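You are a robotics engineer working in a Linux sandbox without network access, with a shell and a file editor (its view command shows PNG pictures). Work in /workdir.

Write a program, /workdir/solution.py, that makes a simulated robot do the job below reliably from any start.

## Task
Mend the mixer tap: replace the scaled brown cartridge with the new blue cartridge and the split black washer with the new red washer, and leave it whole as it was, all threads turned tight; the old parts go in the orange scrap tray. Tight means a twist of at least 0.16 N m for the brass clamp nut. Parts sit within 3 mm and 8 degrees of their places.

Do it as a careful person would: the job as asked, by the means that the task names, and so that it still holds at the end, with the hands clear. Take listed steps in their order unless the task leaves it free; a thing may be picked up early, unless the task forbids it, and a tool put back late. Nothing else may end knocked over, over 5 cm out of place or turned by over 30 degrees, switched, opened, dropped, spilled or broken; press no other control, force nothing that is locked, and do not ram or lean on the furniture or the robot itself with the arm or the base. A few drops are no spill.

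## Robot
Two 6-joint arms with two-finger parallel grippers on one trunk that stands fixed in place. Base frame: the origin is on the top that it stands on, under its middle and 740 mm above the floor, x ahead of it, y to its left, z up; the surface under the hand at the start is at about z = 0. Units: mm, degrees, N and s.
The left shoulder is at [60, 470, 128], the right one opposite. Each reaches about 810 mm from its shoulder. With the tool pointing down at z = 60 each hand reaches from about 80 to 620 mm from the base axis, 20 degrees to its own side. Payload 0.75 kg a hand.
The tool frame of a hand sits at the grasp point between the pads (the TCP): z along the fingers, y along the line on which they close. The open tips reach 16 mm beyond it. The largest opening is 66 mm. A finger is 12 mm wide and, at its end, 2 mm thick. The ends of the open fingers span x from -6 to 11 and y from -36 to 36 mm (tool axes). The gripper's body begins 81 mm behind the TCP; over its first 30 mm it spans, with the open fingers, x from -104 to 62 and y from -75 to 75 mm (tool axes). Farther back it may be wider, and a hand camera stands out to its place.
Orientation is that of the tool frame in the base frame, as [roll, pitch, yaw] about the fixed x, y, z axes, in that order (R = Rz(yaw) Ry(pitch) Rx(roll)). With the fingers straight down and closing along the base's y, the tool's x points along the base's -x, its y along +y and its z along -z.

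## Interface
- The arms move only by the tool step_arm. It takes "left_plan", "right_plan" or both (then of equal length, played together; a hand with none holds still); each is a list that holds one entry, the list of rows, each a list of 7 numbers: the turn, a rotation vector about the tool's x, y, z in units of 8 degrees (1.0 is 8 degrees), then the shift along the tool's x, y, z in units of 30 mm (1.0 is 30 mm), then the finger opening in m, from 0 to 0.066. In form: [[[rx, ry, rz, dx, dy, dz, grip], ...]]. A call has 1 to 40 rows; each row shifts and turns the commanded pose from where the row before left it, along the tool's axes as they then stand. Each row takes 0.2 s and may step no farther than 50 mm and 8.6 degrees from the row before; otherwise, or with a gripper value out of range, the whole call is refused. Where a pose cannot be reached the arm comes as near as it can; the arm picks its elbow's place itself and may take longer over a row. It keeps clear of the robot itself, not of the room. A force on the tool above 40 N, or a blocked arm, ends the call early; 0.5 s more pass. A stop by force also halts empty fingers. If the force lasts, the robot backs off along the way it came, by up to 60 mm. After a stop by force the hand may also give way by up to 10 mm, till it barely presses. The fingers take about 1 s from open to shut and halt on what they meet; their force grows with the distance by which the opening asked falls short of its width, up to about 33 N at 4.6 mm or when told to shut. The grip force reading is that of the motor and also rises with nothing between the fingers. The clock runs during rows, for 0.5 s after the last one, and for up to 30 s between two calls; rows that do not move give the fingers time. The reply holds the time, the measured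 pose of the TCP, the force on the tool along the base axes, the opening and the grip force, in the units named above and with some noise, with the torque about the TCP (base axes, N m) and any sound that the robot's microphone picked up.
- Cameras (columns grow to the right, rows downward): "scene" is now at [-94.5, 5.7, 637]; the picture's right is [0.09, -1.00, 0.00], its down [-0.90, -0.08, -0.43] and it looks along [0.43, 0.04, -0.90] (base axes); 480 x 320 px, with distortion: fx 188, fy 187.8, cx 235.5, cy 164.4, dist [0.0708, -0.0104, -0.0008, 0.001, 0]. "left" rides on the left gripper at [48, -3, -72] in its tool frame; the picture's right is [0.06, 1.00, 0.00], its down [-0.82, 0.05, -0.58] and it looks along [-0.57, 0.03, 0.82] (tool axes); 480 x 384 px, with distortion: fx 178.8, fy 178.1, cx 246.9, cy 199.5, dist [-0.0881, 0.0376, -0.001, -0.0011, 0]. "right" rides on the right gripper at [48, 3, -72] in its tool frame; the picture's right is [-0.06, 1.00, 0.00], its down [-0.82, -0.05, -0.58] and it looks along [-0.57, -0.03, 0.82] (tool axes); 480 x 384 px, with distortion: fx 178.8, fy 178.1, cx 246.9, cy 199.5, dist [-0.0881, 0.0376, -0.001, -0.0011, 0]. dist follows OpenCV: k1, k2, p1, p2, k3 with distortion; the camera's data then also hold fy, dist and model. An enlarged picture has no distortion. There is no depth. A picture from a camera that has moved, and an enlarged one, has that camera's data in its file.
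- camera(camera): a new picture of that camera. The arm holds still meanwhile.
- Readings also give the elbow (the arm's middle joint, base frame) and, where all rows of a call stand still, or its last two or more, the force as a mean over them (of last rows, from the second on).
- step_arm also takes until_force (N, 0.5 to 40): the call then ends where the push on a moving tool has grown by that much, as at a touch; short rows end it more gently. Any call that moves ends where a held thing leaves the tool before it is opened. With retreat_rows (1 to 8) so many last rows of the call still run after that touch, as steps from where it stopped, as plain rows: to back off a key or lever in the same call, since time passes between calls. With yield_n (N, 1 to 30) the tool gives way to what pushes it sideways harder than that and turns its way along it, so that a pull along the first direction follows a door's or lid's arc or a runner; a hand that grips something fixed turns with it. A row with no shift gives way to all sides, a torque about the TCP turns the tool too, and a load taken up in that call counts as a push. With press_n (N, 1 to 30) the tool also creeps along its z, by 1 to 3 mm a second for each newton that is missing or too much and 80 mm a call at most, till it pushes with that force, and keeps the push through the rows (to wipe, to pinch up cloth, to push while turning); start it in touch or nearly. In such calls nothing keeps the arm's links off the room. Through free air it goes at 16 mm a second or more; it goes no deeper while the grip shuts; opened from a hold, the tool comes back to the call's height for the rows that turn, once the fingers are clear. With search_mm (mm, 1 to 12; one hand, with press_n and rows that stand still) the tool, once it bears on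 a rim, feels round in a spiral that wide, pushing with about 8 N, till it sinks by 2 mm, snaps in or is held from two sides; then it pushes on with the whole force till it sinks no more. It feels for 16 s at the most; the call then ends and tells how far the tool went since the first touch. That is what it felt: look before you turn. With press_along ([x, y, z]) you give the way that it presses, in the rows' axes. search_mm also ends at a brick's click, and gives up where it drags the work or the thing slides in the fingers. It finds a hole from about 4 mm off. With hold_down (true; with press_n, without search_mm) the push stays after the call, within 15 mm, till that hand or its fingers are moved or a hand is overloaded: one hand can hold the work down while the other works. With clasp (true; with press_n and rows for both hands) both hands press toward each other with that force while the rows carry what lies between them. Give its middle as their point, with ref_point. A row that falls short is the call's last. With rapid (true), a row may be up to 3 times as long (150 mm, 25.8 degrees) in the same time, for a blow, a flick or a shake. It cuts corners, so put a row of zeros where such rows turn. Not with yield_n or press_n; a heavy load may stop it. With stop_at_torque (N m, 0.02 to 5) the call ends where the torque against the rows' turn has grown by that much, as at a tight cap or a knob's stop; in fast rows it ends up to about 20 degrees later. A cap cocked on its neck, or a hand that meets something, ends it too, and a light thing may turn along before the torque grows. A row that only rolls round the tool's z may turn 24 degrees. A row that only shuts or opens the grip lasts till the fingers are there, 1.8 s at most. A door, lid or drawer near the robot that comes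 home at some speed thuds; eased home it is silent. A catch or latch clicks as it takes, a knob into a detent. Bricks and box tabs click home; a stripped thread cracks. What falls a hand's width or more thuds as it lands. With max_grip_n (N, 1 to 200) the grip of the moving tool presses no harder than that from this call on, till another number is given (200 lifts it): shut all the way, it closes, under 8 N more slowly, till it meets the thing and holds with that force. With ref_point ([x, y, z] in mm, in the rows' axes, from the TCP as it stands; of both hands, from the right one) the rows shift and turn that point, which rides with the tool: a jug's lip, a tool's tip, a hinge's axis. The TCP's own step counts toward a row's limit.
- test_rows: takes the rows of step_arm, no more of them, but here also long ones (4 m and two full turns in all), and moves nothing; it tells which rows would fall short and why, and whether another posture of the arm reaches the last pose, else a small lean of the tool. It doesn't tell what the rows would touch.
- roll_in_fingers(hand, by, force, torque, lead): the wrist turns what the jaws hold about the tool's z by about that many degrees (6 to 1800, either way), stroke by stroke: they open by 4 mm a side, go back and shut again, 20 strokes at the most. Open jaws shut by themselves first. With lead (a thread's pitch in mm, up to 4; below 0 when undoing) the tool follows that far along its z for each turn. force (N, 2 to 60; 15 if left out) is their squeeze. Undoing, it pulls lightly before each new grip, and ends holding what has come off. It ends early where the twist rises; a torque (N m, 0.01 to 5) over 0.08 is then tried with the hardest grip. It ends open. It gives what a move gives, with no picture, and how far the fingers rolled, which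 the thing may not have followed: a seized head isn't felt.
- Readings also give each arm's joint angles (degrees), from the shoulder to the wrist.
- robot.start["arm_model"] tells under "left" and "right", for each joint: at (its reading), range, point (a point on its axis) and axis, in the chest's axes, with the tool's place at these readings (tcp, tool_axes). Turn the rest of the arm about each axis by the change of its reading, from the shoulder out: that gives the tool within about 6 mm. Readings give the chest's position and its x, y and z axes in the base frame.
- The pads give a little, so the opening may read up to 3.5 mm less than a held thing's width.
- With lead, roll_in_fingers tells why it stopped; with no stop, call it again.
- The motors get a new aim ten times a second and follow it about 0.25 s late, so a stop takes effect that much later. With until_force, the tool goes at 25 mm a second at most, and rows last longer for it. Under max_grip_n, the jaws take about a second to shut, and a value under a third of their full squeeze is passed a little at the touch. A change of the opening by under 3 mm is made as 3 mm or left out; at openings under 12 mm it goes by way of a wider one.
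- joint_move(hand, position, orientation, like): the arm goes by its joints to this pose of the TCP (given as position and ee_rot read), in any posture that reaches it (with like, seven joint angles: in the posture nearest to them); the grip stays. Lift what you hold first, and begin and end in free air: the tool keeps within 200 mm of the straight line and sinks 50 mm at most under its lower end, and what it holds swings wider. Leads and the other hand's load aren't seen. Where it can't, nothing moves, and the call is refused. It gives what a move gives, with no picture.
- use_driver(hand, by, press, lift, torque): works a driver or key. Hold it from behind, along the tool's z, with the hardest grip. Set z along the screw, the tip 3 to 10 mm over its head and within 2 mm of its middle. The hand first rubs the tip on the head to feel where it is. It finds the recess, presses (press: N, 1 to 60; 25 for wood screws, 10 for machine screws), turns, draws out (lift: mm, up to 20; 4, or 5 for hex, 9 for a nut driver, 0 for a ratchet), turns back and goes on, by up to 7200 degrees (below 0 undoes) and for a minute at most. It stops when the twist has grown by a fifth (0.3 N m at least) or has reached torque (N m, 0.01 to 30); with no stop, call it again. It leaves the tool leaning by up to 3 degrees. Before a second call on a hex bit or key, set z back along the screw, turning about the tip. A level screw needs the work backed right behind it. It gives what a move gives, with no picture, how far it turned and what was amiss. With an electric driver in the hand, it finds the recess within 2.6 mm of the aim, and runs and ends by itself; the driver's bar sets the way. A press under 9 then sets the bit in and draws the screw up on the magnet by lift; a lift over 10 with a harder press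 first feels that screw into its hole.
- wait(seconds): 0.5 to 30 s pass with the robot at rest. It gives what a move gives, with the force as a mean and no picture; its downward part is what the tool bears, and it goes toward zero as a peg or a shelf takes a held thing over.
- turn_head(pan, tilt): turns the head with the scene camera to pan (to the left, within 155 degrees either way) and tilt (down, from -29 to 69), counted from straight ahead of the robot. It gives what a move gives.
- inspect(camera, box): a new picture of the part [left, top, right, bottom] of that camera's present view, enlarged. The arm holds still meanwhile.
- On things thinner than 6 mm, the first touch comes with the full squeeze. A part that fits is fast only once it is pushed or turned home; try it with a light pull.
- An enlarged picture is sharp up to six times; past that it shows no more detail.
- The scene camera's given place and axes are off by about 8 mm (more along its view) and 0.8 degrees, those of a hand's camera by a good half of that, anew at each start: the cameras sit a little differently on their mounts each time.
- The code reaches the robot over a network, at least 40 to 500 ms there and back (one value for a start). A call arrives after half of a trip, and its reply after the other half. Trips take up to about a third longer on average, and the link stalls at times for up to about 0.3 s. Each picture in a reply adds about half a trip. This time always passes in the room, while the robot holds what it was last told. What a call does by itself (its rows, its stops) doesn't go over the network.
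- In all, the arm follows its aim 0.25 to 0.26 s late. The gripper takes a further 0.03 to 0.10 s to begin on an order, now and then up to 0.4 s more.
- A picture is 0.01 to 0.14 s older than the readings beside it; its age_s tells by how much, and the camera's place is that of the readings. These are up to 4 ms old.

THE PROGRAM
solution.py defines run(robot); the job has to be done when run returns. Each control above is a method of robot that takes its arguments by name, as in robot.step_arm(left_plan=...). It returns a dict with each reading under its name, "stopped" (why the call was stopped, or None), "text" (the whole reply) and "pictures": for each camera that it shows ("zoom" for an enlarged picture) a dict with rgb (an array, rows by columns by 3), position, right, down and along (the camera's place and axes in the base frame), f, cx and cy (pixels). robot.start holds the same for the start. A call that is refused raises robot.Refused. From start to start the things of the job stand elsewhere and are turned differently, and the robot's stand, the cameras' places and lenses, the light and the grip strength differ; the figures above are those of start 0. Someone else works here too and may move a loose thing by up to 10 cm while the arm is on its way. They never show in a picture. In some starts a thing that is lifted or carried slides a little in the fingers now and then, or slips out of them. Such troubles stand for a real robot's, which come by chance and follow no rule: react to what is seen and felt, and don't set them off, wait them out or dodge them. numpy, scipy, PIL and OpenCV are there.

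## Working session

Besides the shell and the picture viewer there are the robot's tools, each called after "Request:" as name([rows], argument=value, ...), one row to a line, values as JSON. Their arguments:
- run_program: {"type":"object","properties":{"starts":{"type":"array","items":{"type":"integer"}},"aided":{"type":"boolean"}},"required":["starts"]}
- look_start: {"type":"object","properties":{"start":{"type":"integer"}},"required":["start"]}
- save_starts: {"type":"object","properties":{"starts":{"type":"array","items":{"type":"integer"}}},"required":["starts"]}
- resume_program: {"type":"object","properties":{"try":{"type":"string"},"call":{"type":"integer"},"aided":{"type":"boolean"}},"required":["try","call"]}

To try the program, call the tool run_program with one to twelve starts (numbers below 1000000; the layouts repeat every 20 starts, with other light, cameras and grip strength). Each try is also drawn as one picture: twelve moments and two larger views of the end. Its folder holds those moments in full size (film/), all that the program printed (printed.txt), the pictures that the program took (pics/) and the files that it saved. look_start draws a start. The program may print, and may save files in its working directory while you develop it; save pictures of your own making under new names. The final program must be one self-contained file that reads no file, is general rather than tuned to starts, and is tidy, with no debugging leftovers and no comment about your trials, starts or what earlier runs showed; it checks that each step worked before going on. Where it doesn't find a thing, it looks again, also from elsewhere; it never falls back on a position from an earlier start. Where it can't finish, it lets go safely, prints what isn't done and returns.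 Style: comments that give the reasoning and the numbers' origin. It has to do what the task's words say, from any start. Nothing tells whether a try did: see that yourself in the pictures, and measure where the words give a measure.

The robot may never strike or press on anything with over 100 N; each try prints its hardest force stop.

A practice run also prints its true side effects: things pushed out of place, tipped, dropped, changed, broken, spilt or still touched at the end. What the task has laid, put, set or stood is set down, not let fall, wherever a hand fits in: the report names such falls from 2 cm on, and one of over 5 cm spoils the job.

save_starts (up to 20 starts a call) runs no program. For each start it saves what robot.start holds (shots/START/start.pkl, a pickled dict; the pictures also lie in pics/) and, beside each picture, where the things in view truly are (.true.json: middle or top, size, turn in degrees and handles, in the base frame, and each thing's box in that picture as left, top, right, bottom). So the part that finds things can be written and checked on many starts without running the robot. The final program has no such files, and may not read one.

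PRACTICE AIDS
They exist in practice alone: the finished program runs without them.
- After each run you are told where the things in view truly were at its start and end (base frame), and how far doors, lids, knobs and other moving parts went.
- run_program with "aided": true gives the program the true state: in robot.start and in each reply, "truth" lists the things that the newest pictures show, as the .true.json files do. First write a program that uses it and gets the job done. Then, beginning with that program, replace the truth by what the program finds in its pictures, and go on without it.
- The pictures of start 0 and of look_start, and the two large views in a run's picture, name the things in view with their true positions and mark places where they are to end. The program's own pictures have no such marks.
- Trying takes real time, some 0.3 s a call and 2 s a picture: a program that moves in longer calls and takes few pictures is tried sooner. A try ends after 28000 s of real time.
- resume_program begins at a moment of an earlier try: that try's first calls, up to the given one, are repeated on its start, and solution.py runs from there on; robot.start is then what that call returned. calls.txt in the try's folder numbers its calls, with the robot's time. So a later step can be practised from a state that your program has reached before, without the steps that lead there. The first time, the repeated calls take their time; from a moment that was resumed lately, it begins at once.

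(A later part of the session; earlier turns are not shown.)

```bash
cd /workdir; cat ov.py dv.py dims.py; ls runs | tail -20; nproc
```

```text
# ov.py RUNDIR [filter|ids] : overlay sheet of recorded fits
from dv import *
def load(d):return pickle.load(open(d+'/rec.pkl','rb'))
def P(d):return Pose(d['p'],d['R'],d['match'])
def S(d):s=Shape();s.__dict__.update(d);return s
if __name__=='__main__':
    ims=[]
    for d in sorted(glob.glob('runs/'+sys.argv[1])):
        for k,r in enumerate(load(d)):
            a=sys.argv[2]
            if (a[0].isdigit() and any(int(x.split('-')[0])<=k<=int(x.split('-')[-1]) for x in a.split(','))) or (not a[0].isdigit() and __import__('re').search(a,r['path'])):
                ims.append(draw(mk(r['v']),S(r['shape']),P(r['pose']),text='%s #%d %.2f %s'%(d.split('start')[1],k,r['pose']['match'],r['path'].split('/')[-1][:22])))
    cols=int(sys.argv[3]) if len(sys.argv)>3 else 6
    print(len(ims));sheet(ims[:30],cols,min(1,3.9/cols))
# offline helpers on top of the solution's sources
import glob,pickle,json,sys,os
exec(open('/workdir/s1_arm.py').read())
exec(open('/workdir/s2_view.py').read())
if os.path.exists('/workdir/s3_parts.py'):exec(open('/workdir/s3_parts.py').read())
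np.set_printoptions(precision=2,suppress=True,linewidth=220,floatmode='fixed')
def mk(d):
    v=View(dict(rgb=d['rgb'],f=d['f'],cx=d['centre'][0],cy=d['centre'][1]),d['R'],d['p']);v.hand=d['hand'];return v
def scene(p): return View(p,camera_axes(p),np.array(p['position'],float))
def draw(v,shape=None,pose=None,gamma=.7,text='',k=1):
    im=np.uint8(np.clip((v.rgb/255)**gamma*255,0,255))
    if k!=1:im=cv2.resize(im,None,fx=k,fy=k,interpolation=cv2.INTER_CUBIC)
    im=np.ascontiguousarray(im)
    if shape is not None:
        for s,p in zip(*((shape,pose) if isinstance(shape,list) else ([shape],[pose]))):
            _,px,n,t=visible_edges(v,s,p)
            for u,tt in zip(px,t):cv2.circle(im,tuple(np.round(((u+.5)*k-.5)*8).astype(int)),6,(255,255,0) if tt=='any' else (0,255,0),-1,cv2.LINE_AA,3)
    if text:cv2.putText(im,text,(3,16),0,.55,(0,255,255),1,cv2.LINE_AA)
    return im
def sheet(ims,cols,scale=1.,out='/tmp/m.png'):
    h=max(i.shape[0] for i in ims);w=max(i.shape[1] for i in ims);M=np.zeros((h*((len(ims)+cols-1)//cols),w*cols,3),np.uint8)
    for k,i in enumerate(ims):M[k//cols*h:k//cols*h+i.shape[0],k%cols*w:k%cols*w+i.shape[1]]=i
    cv2.imwrite(out,cv2.resize(M,None,fx=scale,fy=scale,interpolation=cv2.INTER_AREA)[...,::-1])
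# joint fit of shape dimensions and poses; items: (view, maker(params)->Shape, pose, spread6, axes)
from ov import *
def assoc(view,shape,pose,reach):
    points,tangents,outward,tints=shape.outline((view.p-pose.p)@pose.R)
    seen=view.shows(pose(points))
    _,pixels,normals,tints=visible_edges(view,shape,pose)
    span=max(reach*view.scale(pose.p+UP*40),2.);steps=np.arange(-span-.5,span+.75,.5)
    fall=contrast(view,pixels+steps[:,None,None]*normals,normals,tints,.6,1.2)
    peak=np.clip((fall*(1-.4*(steps[:,None]/span)**2)).argmax(0),1,len(steps)-2)
    b,t,a=(fall[peak+k,np.arange(len(pixels))] for k in(-1,0,1))
    off=steps[peak]+np.clip(.25*(b-a)/np.minimum(b-2*t+a,-1e-6),-1,1)
    w=np.minimum(t/.08,1)*((t>.02)&(np.abs(off)<span))
    return seen,off,normals,np.maximum(w,0),span
def calibrate(items,params,sig,reaches=(1.5,1.2,1,.8,.8,.6,.6,.5,.5,.5)):
    names=list(params);x=np.array([params[n] for n in names],float);x0=x.copy();sg=np.array([sig.get(n,1.) for n in names]);ch=np.zeros((len(items),6))
    def mv(it,c):c=c*it[3];return Pose(it[2].p+it[4]@c[:3],turn(it[4]@c[3:])@it[2].R)
    for reach in reaches:
        A=[];B=[];n=len(x)+ch.size;ms=[]
        for k,it in enumerate(items):
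            v,mkr=it[:2];ps=mv(it,ch[k]);eye=(v.p-ps.p)@ps.R;sh=mkr(**dict(zip(names,x)))
            seen,off,nr,w,span=assoc(v,sh,ps,reach);pts=sh.outline(eye)[0];base=v.project(ps(pts[seen]));J=np.zeros((len(off),n))
            ms.append(((np.abs(off)<max(1,.3*v.scale(ps.p+UP*40)))&(w>0)).mean())
            for j in range(len(x)):
                for e in(1e-5,-1e-5):
                    y=x.copy();y[j]+=e;p2=mkr(**dict(zip(names,y))).outline(eye)[0]
                    if p2.shape==pts.shape and np.abs(p2-pts).max()<1e-3:J[:,j]=((v.project(ps(p2[seen]))-base)*nr).sum(1)/e;break
            for j in range(6):
                c=ch[k].copy();c[j]+=1e-5;J[:,len(x)+6*k+j]=((v.project(mv(it,c)(pts[seen]))-base)*nr).sum(1)/1e-5
            ww=np.sqrt(w/(1+(off/max(.7,span/3))**2));A.append(J*ww[:,None]);B.append(off*ww)
        A.append(np.diag(np.r_[2/sg,np.full(ch.size,4.)]));B.append(-np.r_[2*(x-x0)/sg,4*ch.ravel()])
        d=np.linalg.lstsq(np.concatenate(A),np.concatenate(B),rcond=None)[0];x+=d[:len(x)];ch+=d[len(x):].reshape(-1,6)
    out=dict(zip(names,np.round(x,2).tolist()));print(out);ims=[]
    for k,it in enumerate(items):
        print(k,'%.2f'%ms[k],ch[k]*it[3]);ims.append(draw(it[0],it[1](**out),mv(it,ch[k]),k=1.3,text=str(k)))
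    return ims
023_start108
023_start112
023_start114
023_start116
023_start118
023_start119
024_start0
025_start0
026_start0
027_start0
028_start0
028_start101
028_start107
028_start108
028_start112
028_start116
029_start0
029_start1
029_start2
029_start3
2
```

```bash
cd /workdir && ls runs/029*; d=$(ls -d runs/029*0 | head -1); cat $d/log.txt | cut -c1-200 | head -400
```

```text
runs/029_start0:
calls.txt
film
film.png
log.txt
moves.txt
pics
printed.txt
rec.pkl
solution.py

runs/029_start1:
calls.txt
film
film.png
log.txt
moves.txt
pics
printed.txt
rec.pkl
solution.py

runs/029_start2:
calls.txt
film
film.png
log.txt
moves.txt
pics
printed.txt
rec.pkl
solution.py

runs/029_start3:
calls.txt
film
film.png
log.txt
moves.txt
pics
printed.txt
rec.pkl
solution.py
   0     0  > survey
   4     6       T new blue cartridge [202.0, -143.0, 41.0] y 46.0 t 0 [0.0, 82.0]
   4     6       T new red washer [108.0, -177.0, 4.0] y 168.0 t 0 [0.0, 8.0]
   4     6       T chrome shroud [230.0, 0.0, 108.0] y -90.0 t 0 [86.0, 131.0]
   4     6       T mixer handle [199.0, 0.0, 145.0] y -90.0 t 0 [135.0, 156.0]
   4     6       T orange scrap tray [151.0, 247.0, 13.0] y -124.0 t 0 [0.0, 25.0]
   4     6       T leaflet [530.0, -131.0, 133.0] y -79.0 t 0 [0.0, 265.0]
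   5     6   > check_camera l
   7     7    fit#0 s1.00 P[197.2 341.7 245.4] y-72 t179.0 m1.00 d [0.4 0.6 0.2] rot [-0.1 -0.3 -0.5]
   7     7   > check_wrist l P[235.5  -4.2  -0.0] y-179 t0.0 m0.00
  17    22   < check_wrist 0.08
  17    22   > check_camera r
  19    23    fit#1 s1.00 P[ 184.8 -343.2  247.0] y-154 t179.6 m1.00 d [ 0.2 -0.3  0.9] rot [0.0 0.1 0.2]
  19    23   > check_wrist r P[235.5  -4.2  -0.0] y-179 t0.0 m0.00
  30    41   < check_wrist 0.19
  33    45   search#2 P[ 449.7 -146.6   -6.2] y-172 t0.0 m0.94
  33    45   search#3 P[ 443.9 -149.5   -6.2] y-169 t0.0 m0.93
  33    45  > park handle
  33    45   > see_on_tap r  135 156
  38    51    fit#4 s0.73 P[231.9  -2.9 130.8] y179 t0.2 m0.64 d [-0.5  0.9  2.0] rot [-0.1  0.2 -0.2]
  38    51   < see_on_tap P[231.9  -2.9 130.8] y179 t0.2 m0.64
  38    51   > pull_off r handle P[231.9  -2.9 130.8] y179 t0.2 m0.64 3
  42    56    shut r 42.8 at [235.8  -3.2 151.1] yaw -1
  43    58    HEARD heard: pop
  43    58   > put r P[ 260.0 -240.0    0.0] y180 t0.0 m0.00
  43    58    > in_hand r
  44    58         T mixer handle [200.0, 0.0, 164.0] y -90.0 t 0 [153.0, 174.0]
  44    58     fit#5 s0.80 P[235.2  -2.8 148.2] y179 t5.3 m0.77 d [ 3.1 -0.1 -1.3] rot [-0.6 -5.4  0.1]
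  46    62    > in_hand r
  47    62         T mixer handle [226.0, -236.0, 202.0] y -90.0 t 5 [186.0, 218.0]
  47    62     fit#6 s0.81 P[ 257.2 -238.6  187.4] y180 t3.6 m0.86 d [-2.6  0.6  2.0] rot [1.3 2.8 0.0]
  51    67    push 0 to [ 264.1 -240.1   25.0] err [-0.9  0.2 -1.2] F [-3.6 -4.6  2.2] op 42.8
  52    68    push 0 to [ 264.1 -240.1   23.0] err [-0.4  0.2  0.1] F [-5.4 -5.2  1.2] op 42.8
  53    69    push 0 to [ 264.1 -240.1   21.0] err [-0.2 -0.3 -0.1] F [-0.3  1.0  3.4] op 42.8
  54    70    push 0 to [ 264.1 -240.1   19.0] err [-0.2 -0.2  0.3] F [-0.4 -1.2  6.4] op 42.8
  55    71    push 0 to [ 264.1 -240.1   17.0] err [-0.3  0.1  1.5] F [-3.9 -5.9  7.5] op 42.8
  56    72    push 0 to [ 264.1 -240.1   15.0] err [-0.3  0.1  3.1] F [-4.0 -5.4 11.7] op 42.8
  58    75  > park shroud
  58    75   > see_on_tap r  86 148
  64    82        T brass clamp nut [230.0, 0.0, 108.0] y -90.0 t 0 [89.0, 127.0]
  64    82        T mixer handle [228.0, -236.0, 11.0] y -89.0 t 0 [0.0, 21.0]
  64    82        T scaled brown cartridge [229.0, 0.0, 107.0] y -90.0 t 0 [66.0, 148.0]
  64    82        T split black washer [230.0, 0.0, 120.0] y -90.0 t 0 [116.0, 124.0]
  64    82    fit#7 s0.56 P[231.2  -3.2  84.7] y180 t0.5 m0.86 d [-1.3  0.5  4.9] rot [-0.4  0.4  0.0]
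  64    82   < see_on_tap P[231.2  -3.2  84.7] y180 t0.5 m0.86
  64    82   > pull_off r shroud P[231.2  -3.2  84.7] y180 t0.5 m0.86 12
  71    89    shut r 50.1 at [236.2  -3.7 110.8] yaw 0
  72    93    HEARD heard: pop
  72    93   > put r P[ 330.0 -330.0    0.0] y180 t0.0 m0.00
  72    93    > in_hand r
  73    93         T chrome shroud [230.0, 0.0, 178.0] y -90.0 t 0 [155.0, 200.0]
  73    93     fit#8 s0.83 P[231.8  -2.5 153.5] y179 t1.0 m0.81 d [ 1.0  0.7 -0.4] rot [-0.1 -0.2  0.0]
  75    97    > in_hand r
  76    97         T chrome shroud [328.0, -328.0, 200.0] y -90.0 t 1 [178.0, 223.0]
  76    97     fit#9 s0.68 P[ 328.1 -329.9  178.7] y180 t0.9 m0.89 d [ 0.1  0.3 -0.2] rot [-0.0 -0.0 -0.0]
  79   101    push 0 to [ 334.2 -330.1   32.4] err [-0.0 -0.1 -0.3] F [0.3 1.1 4.3] op 50.1
  80   102    push 0 to [ 334.2 -330.1   30.4] err [ 0.1  0.1 -0.3] F [0.3 1.4 4.9] op 50.1
  81   103    push 0 to [ 334.2 -330.1   28.4] err [-0.6 -0.4  0.1] F [-0.8  0.0  4.8] op 50.1
  82   104    push 0 to [ 334.2 -330.1   26.4] err [-1.0 -0.3  1.1] F [-6.7 -3.6  6.6] op 50.1
  83   106    push 0 to [ 334.2 -330.1   24.4] err [-0.0  0.2  2.5] F [ 0.0 -0.8 17.8] op 50.1
  85   108  > park nut
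  85   108   > see_on_tap r  88.50 148
  91   116        T chrome shroud [331.0, -327.0, 22.0] y -90.0 t 0 [0.0, 45.0]
  91   116    fit#10 s0.46 P[231.4  -3.1  86.4] y180 t0.2 m0.66 d [-1.0  0.7  4.1] rot [-0.1  0.1  0.0]
  91   116   < see_on_tap P[231.4  -3.1  86.4] y180 t0.2 m0.66
  91   116   > pull_off r nut P[231.4  -3.1  86.4] y180 t0.2 m0.66 9
  94   120    > unscrew r P[231.4  -3.1  86.4] y180 t0.2 m0.00
  98   124     shut r 42.6 at [232.9  -3.1 111.2] yaw -61
  99   128     roll -270 twist -0.11 p [233.9  -3.3 112.3] F [4.3 7.1 0.6] q5 -134.4 aim -134.7 op 42.6
 102   135     shut r 42.6 at [233.8  -4.1 113.0] yaw -61
 103   138     roll -270 twist -0.04 p [232.8  -4.0 113.8] F [-2.9 -6.7  0.0] q5 -134.9 aim -135.1 op 42.6
 107   146     shut r 42.6 at [233.5  -4.1 111.6] yaw -62
 108   149     roll -270 twist -0.04 p [232.9  -3.9 112.5] F [-2.6 -8.3 -2.2] q5 -134.4 aim -134.9 op 42.6
 111   156     shut r 42.7 at [233.5  -3.6 113.7] yaw -61
 112   159     roll -270 twist 0.0 p [233.4  -3.8 114.7] F [0.3 0.7 0.0] q5 -135.1 aim -135.4 op 42.6
 116   167     shut r 42.7 at [234.1  -5.2 113.3] yaw -61
 117   170     roll -270 twist -0.07 p [232.5  -4.0 113.5] F [2.1 6.8 0.5] q5 -135.0 aim -135.3 op 42.6
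 129   189     shut r 42.7 at [236.9  -3.1 118.8] yaw -1
 131   192   > put r P[ 310.0 -150.0    0.0] y180 t0.0 m0.00
 131   192    > in_hand r
 132   192         T brass clamp nut [232.0, -1.0, 176.0] y -180.0 t 0 [157.0, 196.0]
 132   192     fit#11 s0.76 P[233.0  -3.7 154.6] y180 t1.2 m0.81 d [-1.4 -0.1  1.2] rot [-0.3  0.7 -0.0]
 134   196    > in_hand r
 135   196         T brass clamp nut [309.0, -148.0, 196.0] y 180.0 t 1 [176.0, 215.0]
 135   196     fit#12 s0.84 P[ 310.0 -150.4  175.2] y179 t0.2 m0.88 d [ 0.3 -0.3 -0.7] rot [ 0.0 -0.4 -0.0]
 138   200    push 0 to [ 314.7 -150.2   33.5] err [-1.2  0.9 -0.4] F [1.2 0.8 3.4] op 42.6
 139   201    push 0 to [ 314.7 -150.2   31.5] err [-1.0  1.2  0.4] F [-0.2 -1.0  4.1] op 42.6
 140   202    push 0 to [ 314.7 -150.2   29.5] err [-1.2  1.0  0.4] F [1.2 2.5 3.4] op 42.6
 141   203    push 0 to [ 314.7 -150.2   27.5] err [-1.3  0.4  0.2] F [-2.7 -2.9  2.7] op 42.6
 142   204    push 0 to [ 314.7 -150.2   25.5] err [-0.4  1.0  1.5] F [-0.5  0.7  7.8] op 42.6
 144   207  > scrap old washer 1
 144   207   > see_on_tap l  66 148
 151   217    fit#13 s0.83 P[228.7   1.2  66.3] y180 t0.2 m0.91 d [0.2 0.0 1.0] rot [ 0.1 -0.1  0.0]
 151   217   < see_on_tap P[228.7   1.2  66.3] y180 t0.2 m0.91
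 151   217   > pull_off l old washer P[228.7   1.2 116.3] y180 t0.2 m0.00 3
 155   223    shut l 30.6 at [232.0   1.0 133.1] yaw 0
 156   225   > locate l tray
 156   225    > confirm l tray P[145.6 243.8   0.0] y56 t0.0 m16378.60
 159   229         T split black washer [148.0, 246.0, 196.0] y -91.0 t 1 [192.0, 200.0]
 159   229     fit#14 s0.87 P[147.9 248.0   0.8] y56 t0.0 m0.82 d [2.3 4.2 0.8] rot [ 0.0 -0.0 -0.3]
 159   229    < confirm P[147.9 248.0   0.8] y56 t0.0 m0.82
 159   229   > put l P[164.9 272.8   4.8] y0 t0.0 m0.00
 159   229    > in_hand l
 160   229     fit#15 s0.90 P[143.8 245.6 192.0] y-0 t1.8 m0.88 d [-0.5  0.2  0.4] rot [ 0.1 -1.2  0.0]
 161   232    > in_hand l
 162   232         T split black washer [167.0, 276.0, 192.0] y -30.0 t 2 [188.0, 197.0]
 162   232     fit#16 s0.80 P[163.4 274.2 188.3] y60 t0.4 m0.86 d [ 0.1  0.3 -0.1] rot [-0.1 -0.1  0.0]
 165   236    push 0 to [166.9 276.3  27.0] err [-0.0 -0.0 -1.2] F [1.3 0.8 5.5] op 30.6
 166   237    push 0 to [166.9 276.3  25.0] err [ 0.7 -0.6 -1.0] F [-0.4 -1.1  5.6] op 30.6
 167   238    push 0 to [166.9 276.3  23.0] err [ 0.1  0.2 -0.5] F [0.3 0.3 1.5] op 30.6
 168   239    push 0 to [166.9 276.3  21.0] err [ 0.5 -0.8 -0.4] F [ 0.2 -0.1 10.1] op 30.6
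 169   240    push 0 to [166.9 276.3  19.0] err [ 0.6 -1.2  1.5] F [-1.4  2.7 17.5] op 30.6
 171   242  > scrap old cartridge -1
 171   242   > see_on_tap l  66 148
 177   250        T scaled brown cartridge [229.0, 0.0, 107.0] y -90.0 t 1 [66.0, 148.0]
 177   250        T orange scrap tray [159.0, 242.0, 13.0] y -125.0 t 0 [0.0, 25.0]
 177   250    fit#17 s0.77 P[228.4   1.8  66.1] y-180 t0.1 m0.81 d [-0.0  0.6  0.7] rot [ 0.0 -0.1  0.5]
 177   250   < see_on_tap P[228.4   1.8  66.1] y-180 t0.1 m0.81
 177   250   > pull_off l old cartridge P[228.4   1.8  66.1] y-180 t0.1 m0.00 36
 184   258    shut l 28.6 at [232.5   1.3 119.6] yaw 0
 185   261   > locate l tray
 185   261    > confirm l tray P[147.9 248.0   0.8] y56 t0.0 m0.82
 188   265         T scaled brown cartridge [146.0, 252.0, 197.0] y -90.0 t 2 [155.0, 239.0]
 188   265         T split black washer [175.0, 268.0, 8.0] y -30.0 t 0 [4.0, 12.0]
 188   265     fit#18 s0.79 P[156.0 243.4   1.0] y54 t0.1 m0.74 d [ 8.0 -4.7  0.2] rot [ 0.0 -0.0 -1.3]
 188   265    < confirm P[156.0 243.4   1.0] y54 t0.1 m0.74
 188   265   > put l P[138.5 219.0   5.0] y0 t0.0 m0.00
 188   265    > in_hand l
 189   265         T scaled brown cartridge [146.0, 253.0, 197.0] y -90.0 t 2 [155.0, 239.0]
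 189   265     fit#19 s0.76 P[144.6 251.9 156.0] y-180 t2.0 m0.71 d [0.5 0.1 0.7] rot [-0.8 -1.0  0.0]
 190   266    > in_hand l
 191   266         T scaled brown cartridge [141.0, 216.0, 188.0] y -75.0 t 1 [147.0, 230.0]
 191   266     fit#20 s0.82 P[137.7 218.0 147.3] y-165 t0.8 m0.77 d [-0.1  0.3 -0.2] rot [ 0.0  0.0 -0.0]
 194   270    push 0 to [142.8 219.7  63.9] err [-0.3 -0.6 -0.2] F [-0.4  0.4  5.8] op 28.6
 195   272    push 0 to [142.8 219.7  61.9] err [ 0.9  0.5 -0.7] F [-0.6 -0.4  5.2] op 28.6
 196   273    push 0 to [142.8 219.7  59.9] err [ 1.0 -0.2 -0.3] F [ 0.9 -0.3  4.3] op 28.6
 197   274    push 0 to [142.8 219.7  57.9] err [ 0.8  0.2 -0.5] F [-1.7  3.4  1.8] op 28.6
 198   275    push 0 to [142.8 219.7  55.9] err [ 0.6 -0.4  1.1] F [ 1.0  0.1 11.9] op 28.6
 199   276    push 0 to [142.8 219.7  53.9] err [ 0.4 -0.9  2.8] F [ 0.6  1.6 18.3] op 28.6
 201   279  > fit_cartridge
 201   279   > see_on_tap r  0 98
 208   288    fit#21 s0.69 P[231.7  -3.4  -1.4] y180 t0.1 m1.00 d [-0.8  0.4  4.7] rot [-0.1 -0.1 -0.0]
 208   288   < see_on_tap P[231.7  -3.4  -1.4] y180 t0.1 m1.00
 208   288   > fetch new cartridge
 208   288    > pick r new cartridge
 209   289     > locate r new cartridge
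 209   289      > confirm r new cartridge P[ 193.5 -144.3    0.0] y0 t0.0 m762.63
 212   292       fit#22 s0.82 P[ 201.6 -147.2   -0.7] y0 t0.6 m0.77 d [ 8.2 -2.9 -0.7] rot [-0.5  0.3  0.0]
 212   292       fit#23 s0.99 P[ 201.5 -147.2   -0.5] y44 t0.6 m1.00 d [-0.1  0.1  0.1] rot [0.0 0.0 2.5]
 212   292       > front_of_cartridge r P[ 201.6 -147.2   -0.7] y44 t0.6 m0.77
 214   293        fit#24 s0.83 P[ 202.4 -147.2   -1.1] y44 t0.6 m0.93 d [ 0.8  0.0 -0.5] rot [-0.1 -0.1  0.0]
 214   293        fit#25 s0.96 P[ 202.2 -147.2   -0.9] y45 t0.6 m1.00 d [ 0.1 -0.0  0.3] rot [0.0 0.0 0.5]
 214   293        search#26 P[ 202.4 -146.2   -1.1] y-135 t0.6 m0.05
 216   299        fit#27 s0.69 P[ 208.6 -145.9   -0.6] y45 t0.4 m0.87 d [6.2 1.3 0.5] rot [0.4 0.2 0.0]
 216   299        fit#28 s0.98 P[ 208.8 -145.9   -0.4] y45 t0.4 m1.00 d [-0.1 -0.0  0.3] rot [0.0 0.0 0.6]
 216   299        search#29 P[ 208.3 -145.9   -0.6] y-45 t0.4 m0.75
 216   299       < front_of_cartridge P[ 208.6 -145.9   -0.6] y-45 t0.4 m0.00
 216   299      < confirm P[ 208.6 -145.9   -0.6] y-45 t0.4 m0.00
 220   303     fit#30 s0.79 P[ 207.6 -149.2   -1.6] y-43 t0.3 m0.89 d [-1.0 -3.2 -0.9] rot [-0.1 -0.3  1.4]
 224   308     shut r 28.5 at [ 203.3 -146.7   34.4] yaw 151
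 225   310   > slide_on new cartridge P[231.7  -3.4  64.6] y180 t0.0 m0.00 33 ((29 2) (24 5) (18 6))
 225   310    > in_hand r
 226   310         T new blue cartridge [200.0, -144.0, 71.0] y 46.0 t 0 [30.0, 112.0]
 226   310     fit#31 s0.56 P[ 206.4 -149.4   28.6] y-43 t0.3 m0.61 d [-0.1 -0.4  1.0] rot [ 0.2 -0.2 -0.3]
 230   318    > in_hand r
 231   318         T new blue cartridge [229.0, -1.0, 149.0] y -91.0 t 1 [108.0, 191.0]
 231   318         T brass clamp nut [309.0, -146.0, 19.0] y 180.0 t 0 [0.0, 39.0]
 231   318     fit#32 s0.58 P[231.4  -4.2 105.0] y179 t1.0 m0.59 d [-1.0 -0.7 -0.9] rot [-0.2  1.1 -0.4]
 237   324    push 2 to [234.2  -2.8 129.7] err [ 0.2 -0.3 -1.5] F [0.7 1.5 5.6] op 28.4
 238   324    push 5 to [234.2  -2.8 124.7] err [-0.3 -0.5 -0.0] F [ 4.6 15.1  6.5] op 28.4
 239   326    push 6 to [234.2  -2.8 118.7] err [-0.4 -0.7 -0.0] F [-0.8  0.4  8.8] op 28.4
 239   326   < slide_on ([234.2  -2.8 100.7] R14)
 242   330   shut r 28.5 at [234.9  -2.3 136.4] yaw 14
 243   332   push 6 to [234.2  -2.8 127.7] err [ 0.8 -0.0 -0.1] F [ 1.6  4.1 10.1] op 28.5
 244   334   push 6 to [234.2  -2.8 118.7] err [0.7 0.1 0.1] F [ 1.4 -0.1  9.0] op 28.5
 245   335   push 10 to [234.2  -2.8 118.7] err [ 0.8 -0.0 -1.0] F [ 6.3 16.0  6.7] op 28.5
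 246   336   push 15 to [234.2  -2.8 118.7] err [ 0.8 -0.1 -1.0] F [2.2 6.8 6.0] op 28.5
 248   339   > see_on_tap r  66 148
 251   342        T new blue cartridge [228.0, 0.0, 107.0] y -91.0 t 1 [66.0, 149.0]
 251   342    fit#33 s0.54 P[231.2  -3.7  63.4] y178 t1.0 m0.78 d [-1.3  0.1  3.6] rot [-0.9 -0.5 -1.9]
 251   342   < see_on_tap P[231.2  -3.7  63.4] y178 t1.0 m0.78
 251   342  > fit_washer
 251   342   > fetch new washer
 251   342    > pick r new washer
 252   343     > locate r new washer
 252   343      > confirm r new washer P[ 105.3 -182.5    0.0] y0 t0.0 m614.11
 255   347       fit#34 s1.00 P[ 111.2 -182.2   -3.3] y0 t0.1 m1.00 d [ 5.9  0.3 -3.3] rot [-0.0 -0.1  0.0]
 255   347      < confirm P[ 111.2 -182.2   -3.3] y0 t0.1 m1.00
 259   350     fit#35 s1.00 P[ 112.2 -181.8   -2.3] y0 t0.2 m0.97 d [1.0 0.4 1.1] rot [-0.2  0.1 -0.0]
 263   357     shut r 27.6 at [ 115.5 -182.2   15.3] yaw -0
 264   358   > slide_on new washer P[231.2  -3.7 113.4] y178 t1.0 m0.00 32 ((19 0) (11 1) (6 1) (1 2))
 264   358    > in_hand r
 265   358         T new red washer [108.0, -177.0, 35.0] y 168.0 t 0 [31.0, 39.0]
 265   358     fit#36 s1.00 P[ 112.7 -182.0   27.5] y-0 t0.4 m0.99 d [ 1.2  0.0 -0.6] rot [-0.5  0.1  0.0]
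 269   364    > in_hand r
 270   364         T new red washer [228.0, -1.0, 162.0] y 166.0 t 2 [157.0, 166.0]
 270   364     fit#37 s1.00 P[231.6  -4.2 153.1] y-2 t0.8 m0.98 d [ 0.2  0.1 -0.6] rot [-0.2 -0.1 -0.0]
 278   374    push 0 to [233.5  -4.2 150.7] err [-0.0  1.3 -1.0] F [1.9 2.6 4.0] op 31.4
 279   375    push 1 to [233.5  -4.2 142.7] err [0.1 0.3 1.1] F [0.5 1.3 4.5] op 31.4
 280   376    push 1 to [233.5  -4.2 137.7] err [0.3 0.6 0.5] F [0.5 2.6 4.4] op 31.4
 281   378    push 2 to [233.5  -4.2 132.7] err [ 0.3 -0.2 -1.6] F [ 0.1 -0.9  3.5] op 31.4
 281   378   < slide_on ([233.5  -4.2 131.7] R-2)
 282   378   push 5 to [233.5  -4.2 132.7] err [ 0.7 -0.2 -2.0] F [ -4.3 -14.0  -0.1] op 31.4
 284   382   > see_on_tap r  116 148
 287   384        T new red washer [229.0, 0.0, 120.0] y 166.0 t 1 [116.0, 124.0]
 287   384    fit#38 s0.51 P[230.9  -3.7 113.1] y180 t0.7 m0.78 d [-1.5  0.0  3.3] rot [-0.5 -0.4  0.0]
 287   384   < see_on_tap P[230.9  -3.7 113.1] y180 t0.7 m0.78
 287   384  > fit_nut
 287   384   > fetch nut
 287   384    > pick r nut
 288   385     > locate r nut
 288   385      > confirm r nut P[ 309.5 -149.0   -0.5] y180 t0.0 m0.00
 291   388       fit#39 s0.94 P[ 308.1 -149.1    1.5] y180 t0.2 m0.77 d [-1.4 -0.1  2.0] rot [-0.0 -0.2 -0.0]
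 291   388      < confirm P[ 308.1 -149.1    1.5] y180 t0.2 m0.77
 294   391     fit#40 s0.79 P[ 309.1 -149.5   -0.2] y180 t0.5 m0.90 d [ 1.0 -0.4 -1.6] rot [-0.2  0.6 -0.0]
 298   396     shut r 42.7 at [ 311.7 -149.6   22.3] yaw 0
 299   397   > slide_on nut P[231.4  -3.1  86.4] y180 t0.2 m0.66 60 ((44 0) (33 0) (24 0) (15 0) (9 1) (5 3))
 299   397    > in_hand r
 300   397         T brass clamp nut [308.0, -146.0, 49.0] y -180.0 t 0 [29.0, 68.0]
 300   397     fit#41 s0.85 P[ 308.8 -149.9   28.4] y-180 t0.6 m0.90 d [ 0.4  0.2 -0.1] rot [-0.2 -0.1  0.0]
 303   402    > in_hand r
 304   402         T brass clamp nut [232.0, 0.0, 175.0] y 179.0 t 1 [155.0, 194.0]
 304   402     fit#42 s0.73 P[233.2  -2.5 152.7] y179 t0.3 m0.81 d [-0.1  0.0 -0.5] rot [0.2 0.3 0.0]
 307   406    push 0 to [234.1  -3.1 153.4] err [-0.3  0.4  0.7] F [ 6.1 14.2  2.5] op 42.7
 308   408    push 0 to [234.1  -3.1 142.4] err [-0.6  0.6 -0.2] F [-1.1 -4.0  2.4] op 42.6
 309   410    push 0 to [234.1  -3.1 133.4] err [0.1 0.5 0.2] F [0.8 2.0 4.1] op 42.6
 310   411    push 0 to [234.1  -3.1 124.4] err [ 0.1  0.8 -0.6] F [0.5 0.3 4.0] op 42.6
 311   412    push 1 to [234.1  -3.1 118.4] err [ 0.3  0.3 -0.6] F [ 2.5  7.6 -0.8] op 42.6
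 312   414    push 3 to [234.1  -3.1 114.4] err [ 0.4 -0.6 -0.7] F [ 6.3 15.8  6.0] op 42.7
 312   414   < slide_on ([234.1  -3.1 109.4] R0)
 313   415   push 5 to [234.1  -3.1 114.4] err [ 0.5 -0.6 -0.7] F [ -4.1 -13.3   3.7] op 42.7
 314   417   > screw_down r P[231.4  -3.1  89.4] y180 t0.2 m0.00
 317   422    shut r 42.6 at [231.4  -4.7 113.2] yaw -151
 318   423    push 3 to [231.4  -4.7 113.2] err [0.0 0.0 0.0] F [2.0 6.1 5.5] op 42.6
 319   427    roll 270 twist 0.07 p [234.2  -5.8 112.3] F [1.7 2.0 3.1] q5 134.9 aim 135.1 op 42.6
 324   435    shut r 42.6 at [232.1  -4.1 113.2] yaw -152
 325   436    push 3 to [232.1  -4.1 113.2] err [ 0.0 -0.1  0.0] F [ 2.8  4.7 -1.2] op 42.6
 326   440    roll 270 twist 0.07 p [234.0  -4.8 112.9] F [-0.5 -3.7  0.9] q5 134.9 aim 135.5 op 42.6
 331   449    shut r 42.6 at [232.7  -3.9 115.2] yaw -152
 332   450    push 3 to [232.7  -3.9 115.2] err [ 0.0 -0.1  0.0] F [3.7 8.6 1.7] op 42.6
 333   453    roll 270 twist 0.06 p [233.8  -4.2 114.4] F [ 1.1  2.8 -0.6] q5 134.9 aim 135.0 op 42.6
 337   461    shut r 42.7 at [232.7  -4.0 114.0] yaw -152
 338   462    push 3 to [232.7  -4.0 114.0] err [0.0 0.0 0.0] F [ 4.7 13.3  5.0] op 42.7
 339   466    STOP stopped in row 14 (right hand): the torque grew by the amount asked; the commanded pose is now the measured one
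 339   466    roll 270 twist -0.27 p [233.4  -4.2 113.2] F [-3.1 -7.1 -0.3] q5 133.4 aim 133.4 op 42.6
 344   473    shut r 43.9 at [234.4   0.2 112.9] yaw 74
 345   474    roll 3 twist 0.4 p [234.4   0.2 112.9] F [ -4.0 -12.2   0.1] q5 0.5 aim 2.8 op 43.9
 346   475    roll 3 twist 0.39 p [234.6   0.1 113.0] F [-2.1 -8.1 -0.5] q5 3.3 aim 5.8 op 43.9
 347   476    roll 3 twist 0.3 p [235.0   0.6 113.0] F [-1.2 -3.4  0.4] q5 6.9 aim 8.8 op 43.7
 348   477    roll 3 twist 0.1 p [235.3   0.6 113.0] F [-0.8 -6.0  1.3] q5 11.3 aim 11.8 op 43.2
 349   478    roll 3 twist 0.32 p [235.5   0.5 113.1] F [-0.1 -3.7 -0.3] q5 12.9 aim 14.8 op 42.8
 350   479    roll 3 twist 0.49 p [235.4   0.2 113.2] F [ -3.7 -15.4  -1.5] q5 14.5 aim 17.8 op 42.7
 351   480    roll 3 twist 0.65 p [235.7   0.2 113.3] F [1.4 1.4 0.5] q5 16.4 aim 20.8 op 42.7
 353   483   > see_on_tap r  88.50 148
 358   488        T brass clamp nut [230.0, 0.0, 108.0] y 179.0 t 0 [89.0, 127.0]
 358   488    fit#43 s0.49 P[231.3  -3.2  86.2] y180 t0.2 m0.70 d [-1.1  0.5  3.8] rot [-0.2  0.1  0.0]
 358   488   < see_on_tap P[231.3  -3.2  86.2] y180 t0.2 m0.70
 358   488  > fit_shroud
 358   488   > fetch shroud
 358   488    > pick r shroud
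 359   490     > locate r shroud
 359   490      > confirm r shroud P[ 330.0 -329.7    0.5] y180 t0.0 m0.00
 362   494       fit#44 s0.66 P[ 328.9 -329.4    3.0] y180 t0.2 m0.91 d [-1.1  0.2  2.5] rot [-0.1  0.2 -0.0]
 362   494      < confirm P[ 328.9 -329.4    3.0] y180 t0.2 m0.91
 366   497     fit#45 s0.54 P[ 329.9 -329.6    1.0] y180 t0.5 m0.86 d [ 1.0 -0.2 -2.0] rot [ 0.0  0.3 -0.0]
 370   503     shut r 50.1 at [ 335.1 -329.6   28.5] yaw -0
 371   504   > slide_on shroud P[231.2  -3.2  84.7] y180 t0.5 m0.86 62 ((46 0) (37 1) (25 1) (13 1) (4 2))
 371   504    > in_hand r
 372   504         T chrome shroud [330.0, -327.0, 53.0] y -90.0 t 0 [31.0, 76.0]
 372   504     fit#46 s0.58 P[ 329.4 -329.7   31.7] y180 t0.2 m0.73 d [0.3 0.2 0.1] rot [-0.2 -0.3 -0.0]
 375   510    > in_hand r
 376   510         T chrome shroud [232.0, 1.0, 177.0] y -91.0 t 0 [155.0, 200.0]
 376   510     fit#47 s0.83 P[233.4  -1.4 153.1] y179 t0.8 m0.84 d [0.4 0.6 0.1] rot [ 0.2 -0.0  0.0]
 379   514    push 0 to [236.5  -3.2 158.0] err [ 0.4 -0.1  1.3] F [ 1.0 -0.1  4.0] op 50.1
 380   515    push 1 to [236.5  -3.2 149.0] err [-0.3 -0.3  0.3] F [ 7.4 17.6  2.9] op 50.1
 381   517    push 1 to [236.5  -3.2 137.0] err [ 0.1 -0.8  0.7] F [-1.3 -1.7  2.9] op 50.1
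 382   519    push 1 to [236.5  -3.2 125.0] err [ 0.4 -1.1  0.7] F [0.7 2.4 5.1] op 50.1
 383   520    push 2 to [236.5  -3.2 116.0] err [ 0.6 -1.3 -0.7] F [0.1 1.7 4.9] op 50.1
 383   520   < slide_on ([236.5  -3.2 112.0] R-0)
 384   522   push 6 to [236.5  -3.2 112.0] err [ 0.7 -0.7  0.6] F [ 1.4  5.9 15.2] op 50.1
 385   523   HEARD heard: snap
 385   523   push 12 to [236.5  -3.2 112.0] err [ 0.7 -0.8 -0.4] F [-0.5 -5.8 13.9] op 50.1
 387   526   > see_on_tap r  86 148
 391   530        T chrome shroud [230.0, 0.0, 108.0] y -90.0 t 0 [86.0, 131.0]
 391   530    fit#48 s0.56 P[231.3  -3.3  84.8] y180 t0.6 m0.79 d [-1.1  0.5  5.0] rot [-0.4  0.5 -0.0]
 391   530   < see_on_tap P[231.3  -3.3  84.8] y180 t0.6 m0.79
 391   530   > see_on_tap r  66 148
 393   531    fit#49 s0.73 P[231.8  -3.3  62.8] y178 t0.3 m0.98 d [-0.6  0.4  3.0] rot [-0.2 -0.3 -1.7]
 393   531   < see_on_tap P[231.8  -3.3  62.8] y178 t0.3 m0.98
 393   531  > fit_handle
 393   531   > fetch handle
 393   531    > pick r handle
 394   532     > locate r handle
 394   532      > confirm r handle P[ 259.7 -239.9   -0.9] y180 t0.0 m0.00
 398   536       fit#50 s0.82 P[ 258.0 -239.5    1.7] y179 t0.1 m0.66 d [-0.2  0.0  2.6] rot [ 0.0 -0.1 -1.0]
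 398   536      < confirm P[ 258.0 -239.5    1.7] y179 t0.1 m0.66
 401   539     fit#51 s0.84 P[ 258.6 -239.9    0.1] y179 t0.3 m0.78 d [ 0.5 -0.5 -1.7] rot [ 0.1 -0.2  0.1]
 405   544     shut r 43.0 at [ 262.4 -239.5   19.3] yaw -1
 406   545   > slide_on handle P[231.8  -3.3 130.8] y178 t0.3 m0.00 13 ((10 2) (6 3))
 406   545    > in_hand r
 407   545         T mixer handle [228.0, -236.0, 41.0] y -89.0 t 0 [30.0, 52.0]
 407   545     fit#52 s0.84 P[ 260.7 -239.2   29.2] y-180 t2.1 m0.82 d [ 1.6  0.3 -0.9] rot [-0.1 -2.2  0.9]
 410   551    > in_hand r
 411   551         T mixer handle [200.0, 2.0, 166.0] y -92.0 t 2 [153.0, 178.0]
 411   551     fit#53 s0.79 P[232.7  -1.3 150.3] y178 t0.7 m0.78 d [ 0.3  0.5 -0.5] rot [ 0.3 -0.6 -0.1]
 414   554    push 2 to [234.8  -3.3 161.2] err [-0.4 -0.2  0.5] F [ 6.6 16.7  3.7] op 43.0
 415   555    push 3 to [234.8  -3.3 157.2] err [-0.3 -0.1  1.0] F [4.7 9.5 2.6] op 43.0
 415   555   < slide_on ([234.8  -3.3 151.2] R-3)
 416   557   push 4 to [234.8  -3.3 151.2] err [ 0.6 -0.2  1.8] F [ 5.5 15.7  8.3] op 43.0
 417   558   push 8 to [234.8  -3.3 151.2] err [ 0.4 -0.1  1.7] F [ -3.4 -11.9   5.0] op 43.0
 418   560   push 14 to [234.8  -3.3 151.2] err [ 0.5 -0.2  1.6] F [-3.1 -8.6 14.4] op 43.0
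 419   561   HEARD heard: snap
 419   561   push 20 to [234.8  -3.3 151.2] err [ 0.6 -0.2 -1.1] F [ 0.6 -0.9 22.3] op 42.8
 421   564   > see_on_tap r  135 156
 424   566        T new blue cartridge [228.0, 0.0, 107.0] y -91.0 t 0 [66.0, 148.0]
 424   566        T new red washer [229.0, 0.0, 120.0] y 166.0 t 0 [116.0, 124.0]
 424   566        T mixer handle [200.0, 1.0, 145.0] y -91.0 t 0 [135.0, 156.0]
 424   566    fit#54 s0.72 P[231.6  -2.9 131.3] y179 t0.2 m0.66 d [-0.9  0.8  2.5] rot [-0.1  0.2 -1.0]
 424   566   < see_on_tap P[231.6  -2.9 131.3] y179 t0.2 m0.66
 426   571  END real 397
```

```bash
cd /workdir && cat runs/*/log.txt 2>/dev/null | grep -h "STOP\|HEARD" | sed 's/^ *[0-9]* *[0-9]* *//; s/[0-9]\+/N/g' | sort | uniq -c | sort -rn | head -20; cat runs/029_start1/printed.txt | head; tail -5 runs/029_start1/calls.txt | cut -c1-200; grep -n "fit_washer" -A42 runs/029_start2/log.txt | cut -c1-170 | tail -28
```

```text
     16 HEARD heard: pop
      5 HEARD heard: snap
      3 STOP stopped in row N (right hand): the torque grew by the amount asked; the commanded pose is now the measured one
      1 STOP stopped in row N (right hand): the force on the tool passed its limit at N N (the readings are from after the stop); the commanded pose is now the measured one
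      1 STOP stopped in row N (left hand): the force on the tool passed its limit at N N (the readings are from after the stop); the commanded pose is now the measured one
522 771.6 s step_arm
523 772.6 s step_arm
524 772.9 s inspect
525 774.0 s step_arm
526 776.8 s step_arm
230- 341   559     fit#42 s1.00 P[280.6 -50.7 156.3] y-2 t1.7 m0.92 d [-0.1 -0.7  0.1] rot [-0.3  0.2 -0.0]
231- 344   564    push 0 to [282.7 -50.2 155.6] err [-0.1 -0.9  0.3] F [-1.0 -3.8  0.7] op 31.4
232- 345   567    push 1 to [282.7 -50.2 147.6] err [-1.3  0.6  0.3] F [3.6 5.9 6.9] op 31.7
233- 346   568    push 1 to [282.7 -50.2 142.6] err [-0.1 -0.6  1.4] F [1.5 4.8 8.6] op 31.4
234- 347   570    push 2 to [282.7 -50.2 137.6] err [ 0.4 -0.1  2.4] F [ 1.4  4.3 10.4] op 31.7
235- 347   570   < slide_on ([282.7 -50.2 136.6] R-2)
236- 348   572   push 5 to [282.7 -50.2 137.6] err [-0.5 -0.3 -0.5] F [-3.9 -6.5  3.1] op 31.7
237- 350   575   > see_on_tap r  116 148
238- 354   580        T new blue cartridge [278.0, -50.0, 107.0] y -91.0 t 1 [66.0, 148.0]
239- 354   580        T new red washer [278.0, -50.0, 131.0] y 72.0 t 28 [118.0, 143.0]
240- 354   580    fit#43 s0.34 P[279.7 -50.9 125.7] y-180 t9.1 m0.77 d [-2.2 -0.1 13.2] rot [ 0.5 -9.1  0.0]
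241- 354   580   < see_on_tap P[279.7 -50.9 125.7] y-180 t9.1 m0.77
242- 354   580  > fit_nut
243- 354   580   > fetch nut
244- 354   580    > pick r nut
245- 355   582     > locate r nut
246- 355   582      > confirm r nut P[ 420.6 -300.4    0.3] y75 t0.0 m0.00
247- 358   586           T brass clamp nut [419.0, -301.0, 19.0] y 75.0 t 0 [0.0, 39.0]
248- 358   586       fit#44 s0.94 P[ 418.6 -301.8    3.0] y75 t0.1 m0.81 d [-2.0 -1.5  2.6] rot [ 0.1 -0.1  0.0]
249- 358   586      < confirm P[ 418.6 -301.8    3.0] y75 t0.1 m0.81
250- 362   593     fit#45 s0.74 P[ 420.9 -299.6    1.1] y75 t0.1 m0.86 d [ 2.3  2.2 -1.9] rot [0.1 0.1 0.0]
251- 366   600     shut r 44.2 at [ 420.7 -303.3   26.2] yaw -90
252- 367   602   > slide_on nut P[280.7 -50.3  88.7] y-180 t0.2 m0.72 60 ((44 0) (33 0) (24 0) (15 0) (9 1) (5 3))
253- 367   602    > in_hand r
254- 368   602         T brass clamp nut [418.0, -302.0, 47.0] y 75.0 t 0 [27.0, 67.0]
255- 368   602     fit#46 s0.84 P[ 419.6 -300.1   28.0] y75 t0.7 m0.77 d [ 0.6 -0.1 -0.6] rot [-0.3  0.2 -0.0]
256- 372   610    > in_hand r
257- 373   610         T brass clamp nut [280.0, -49.0, 176.0] y 165.0 t 1 [156.0, 196.0]
```

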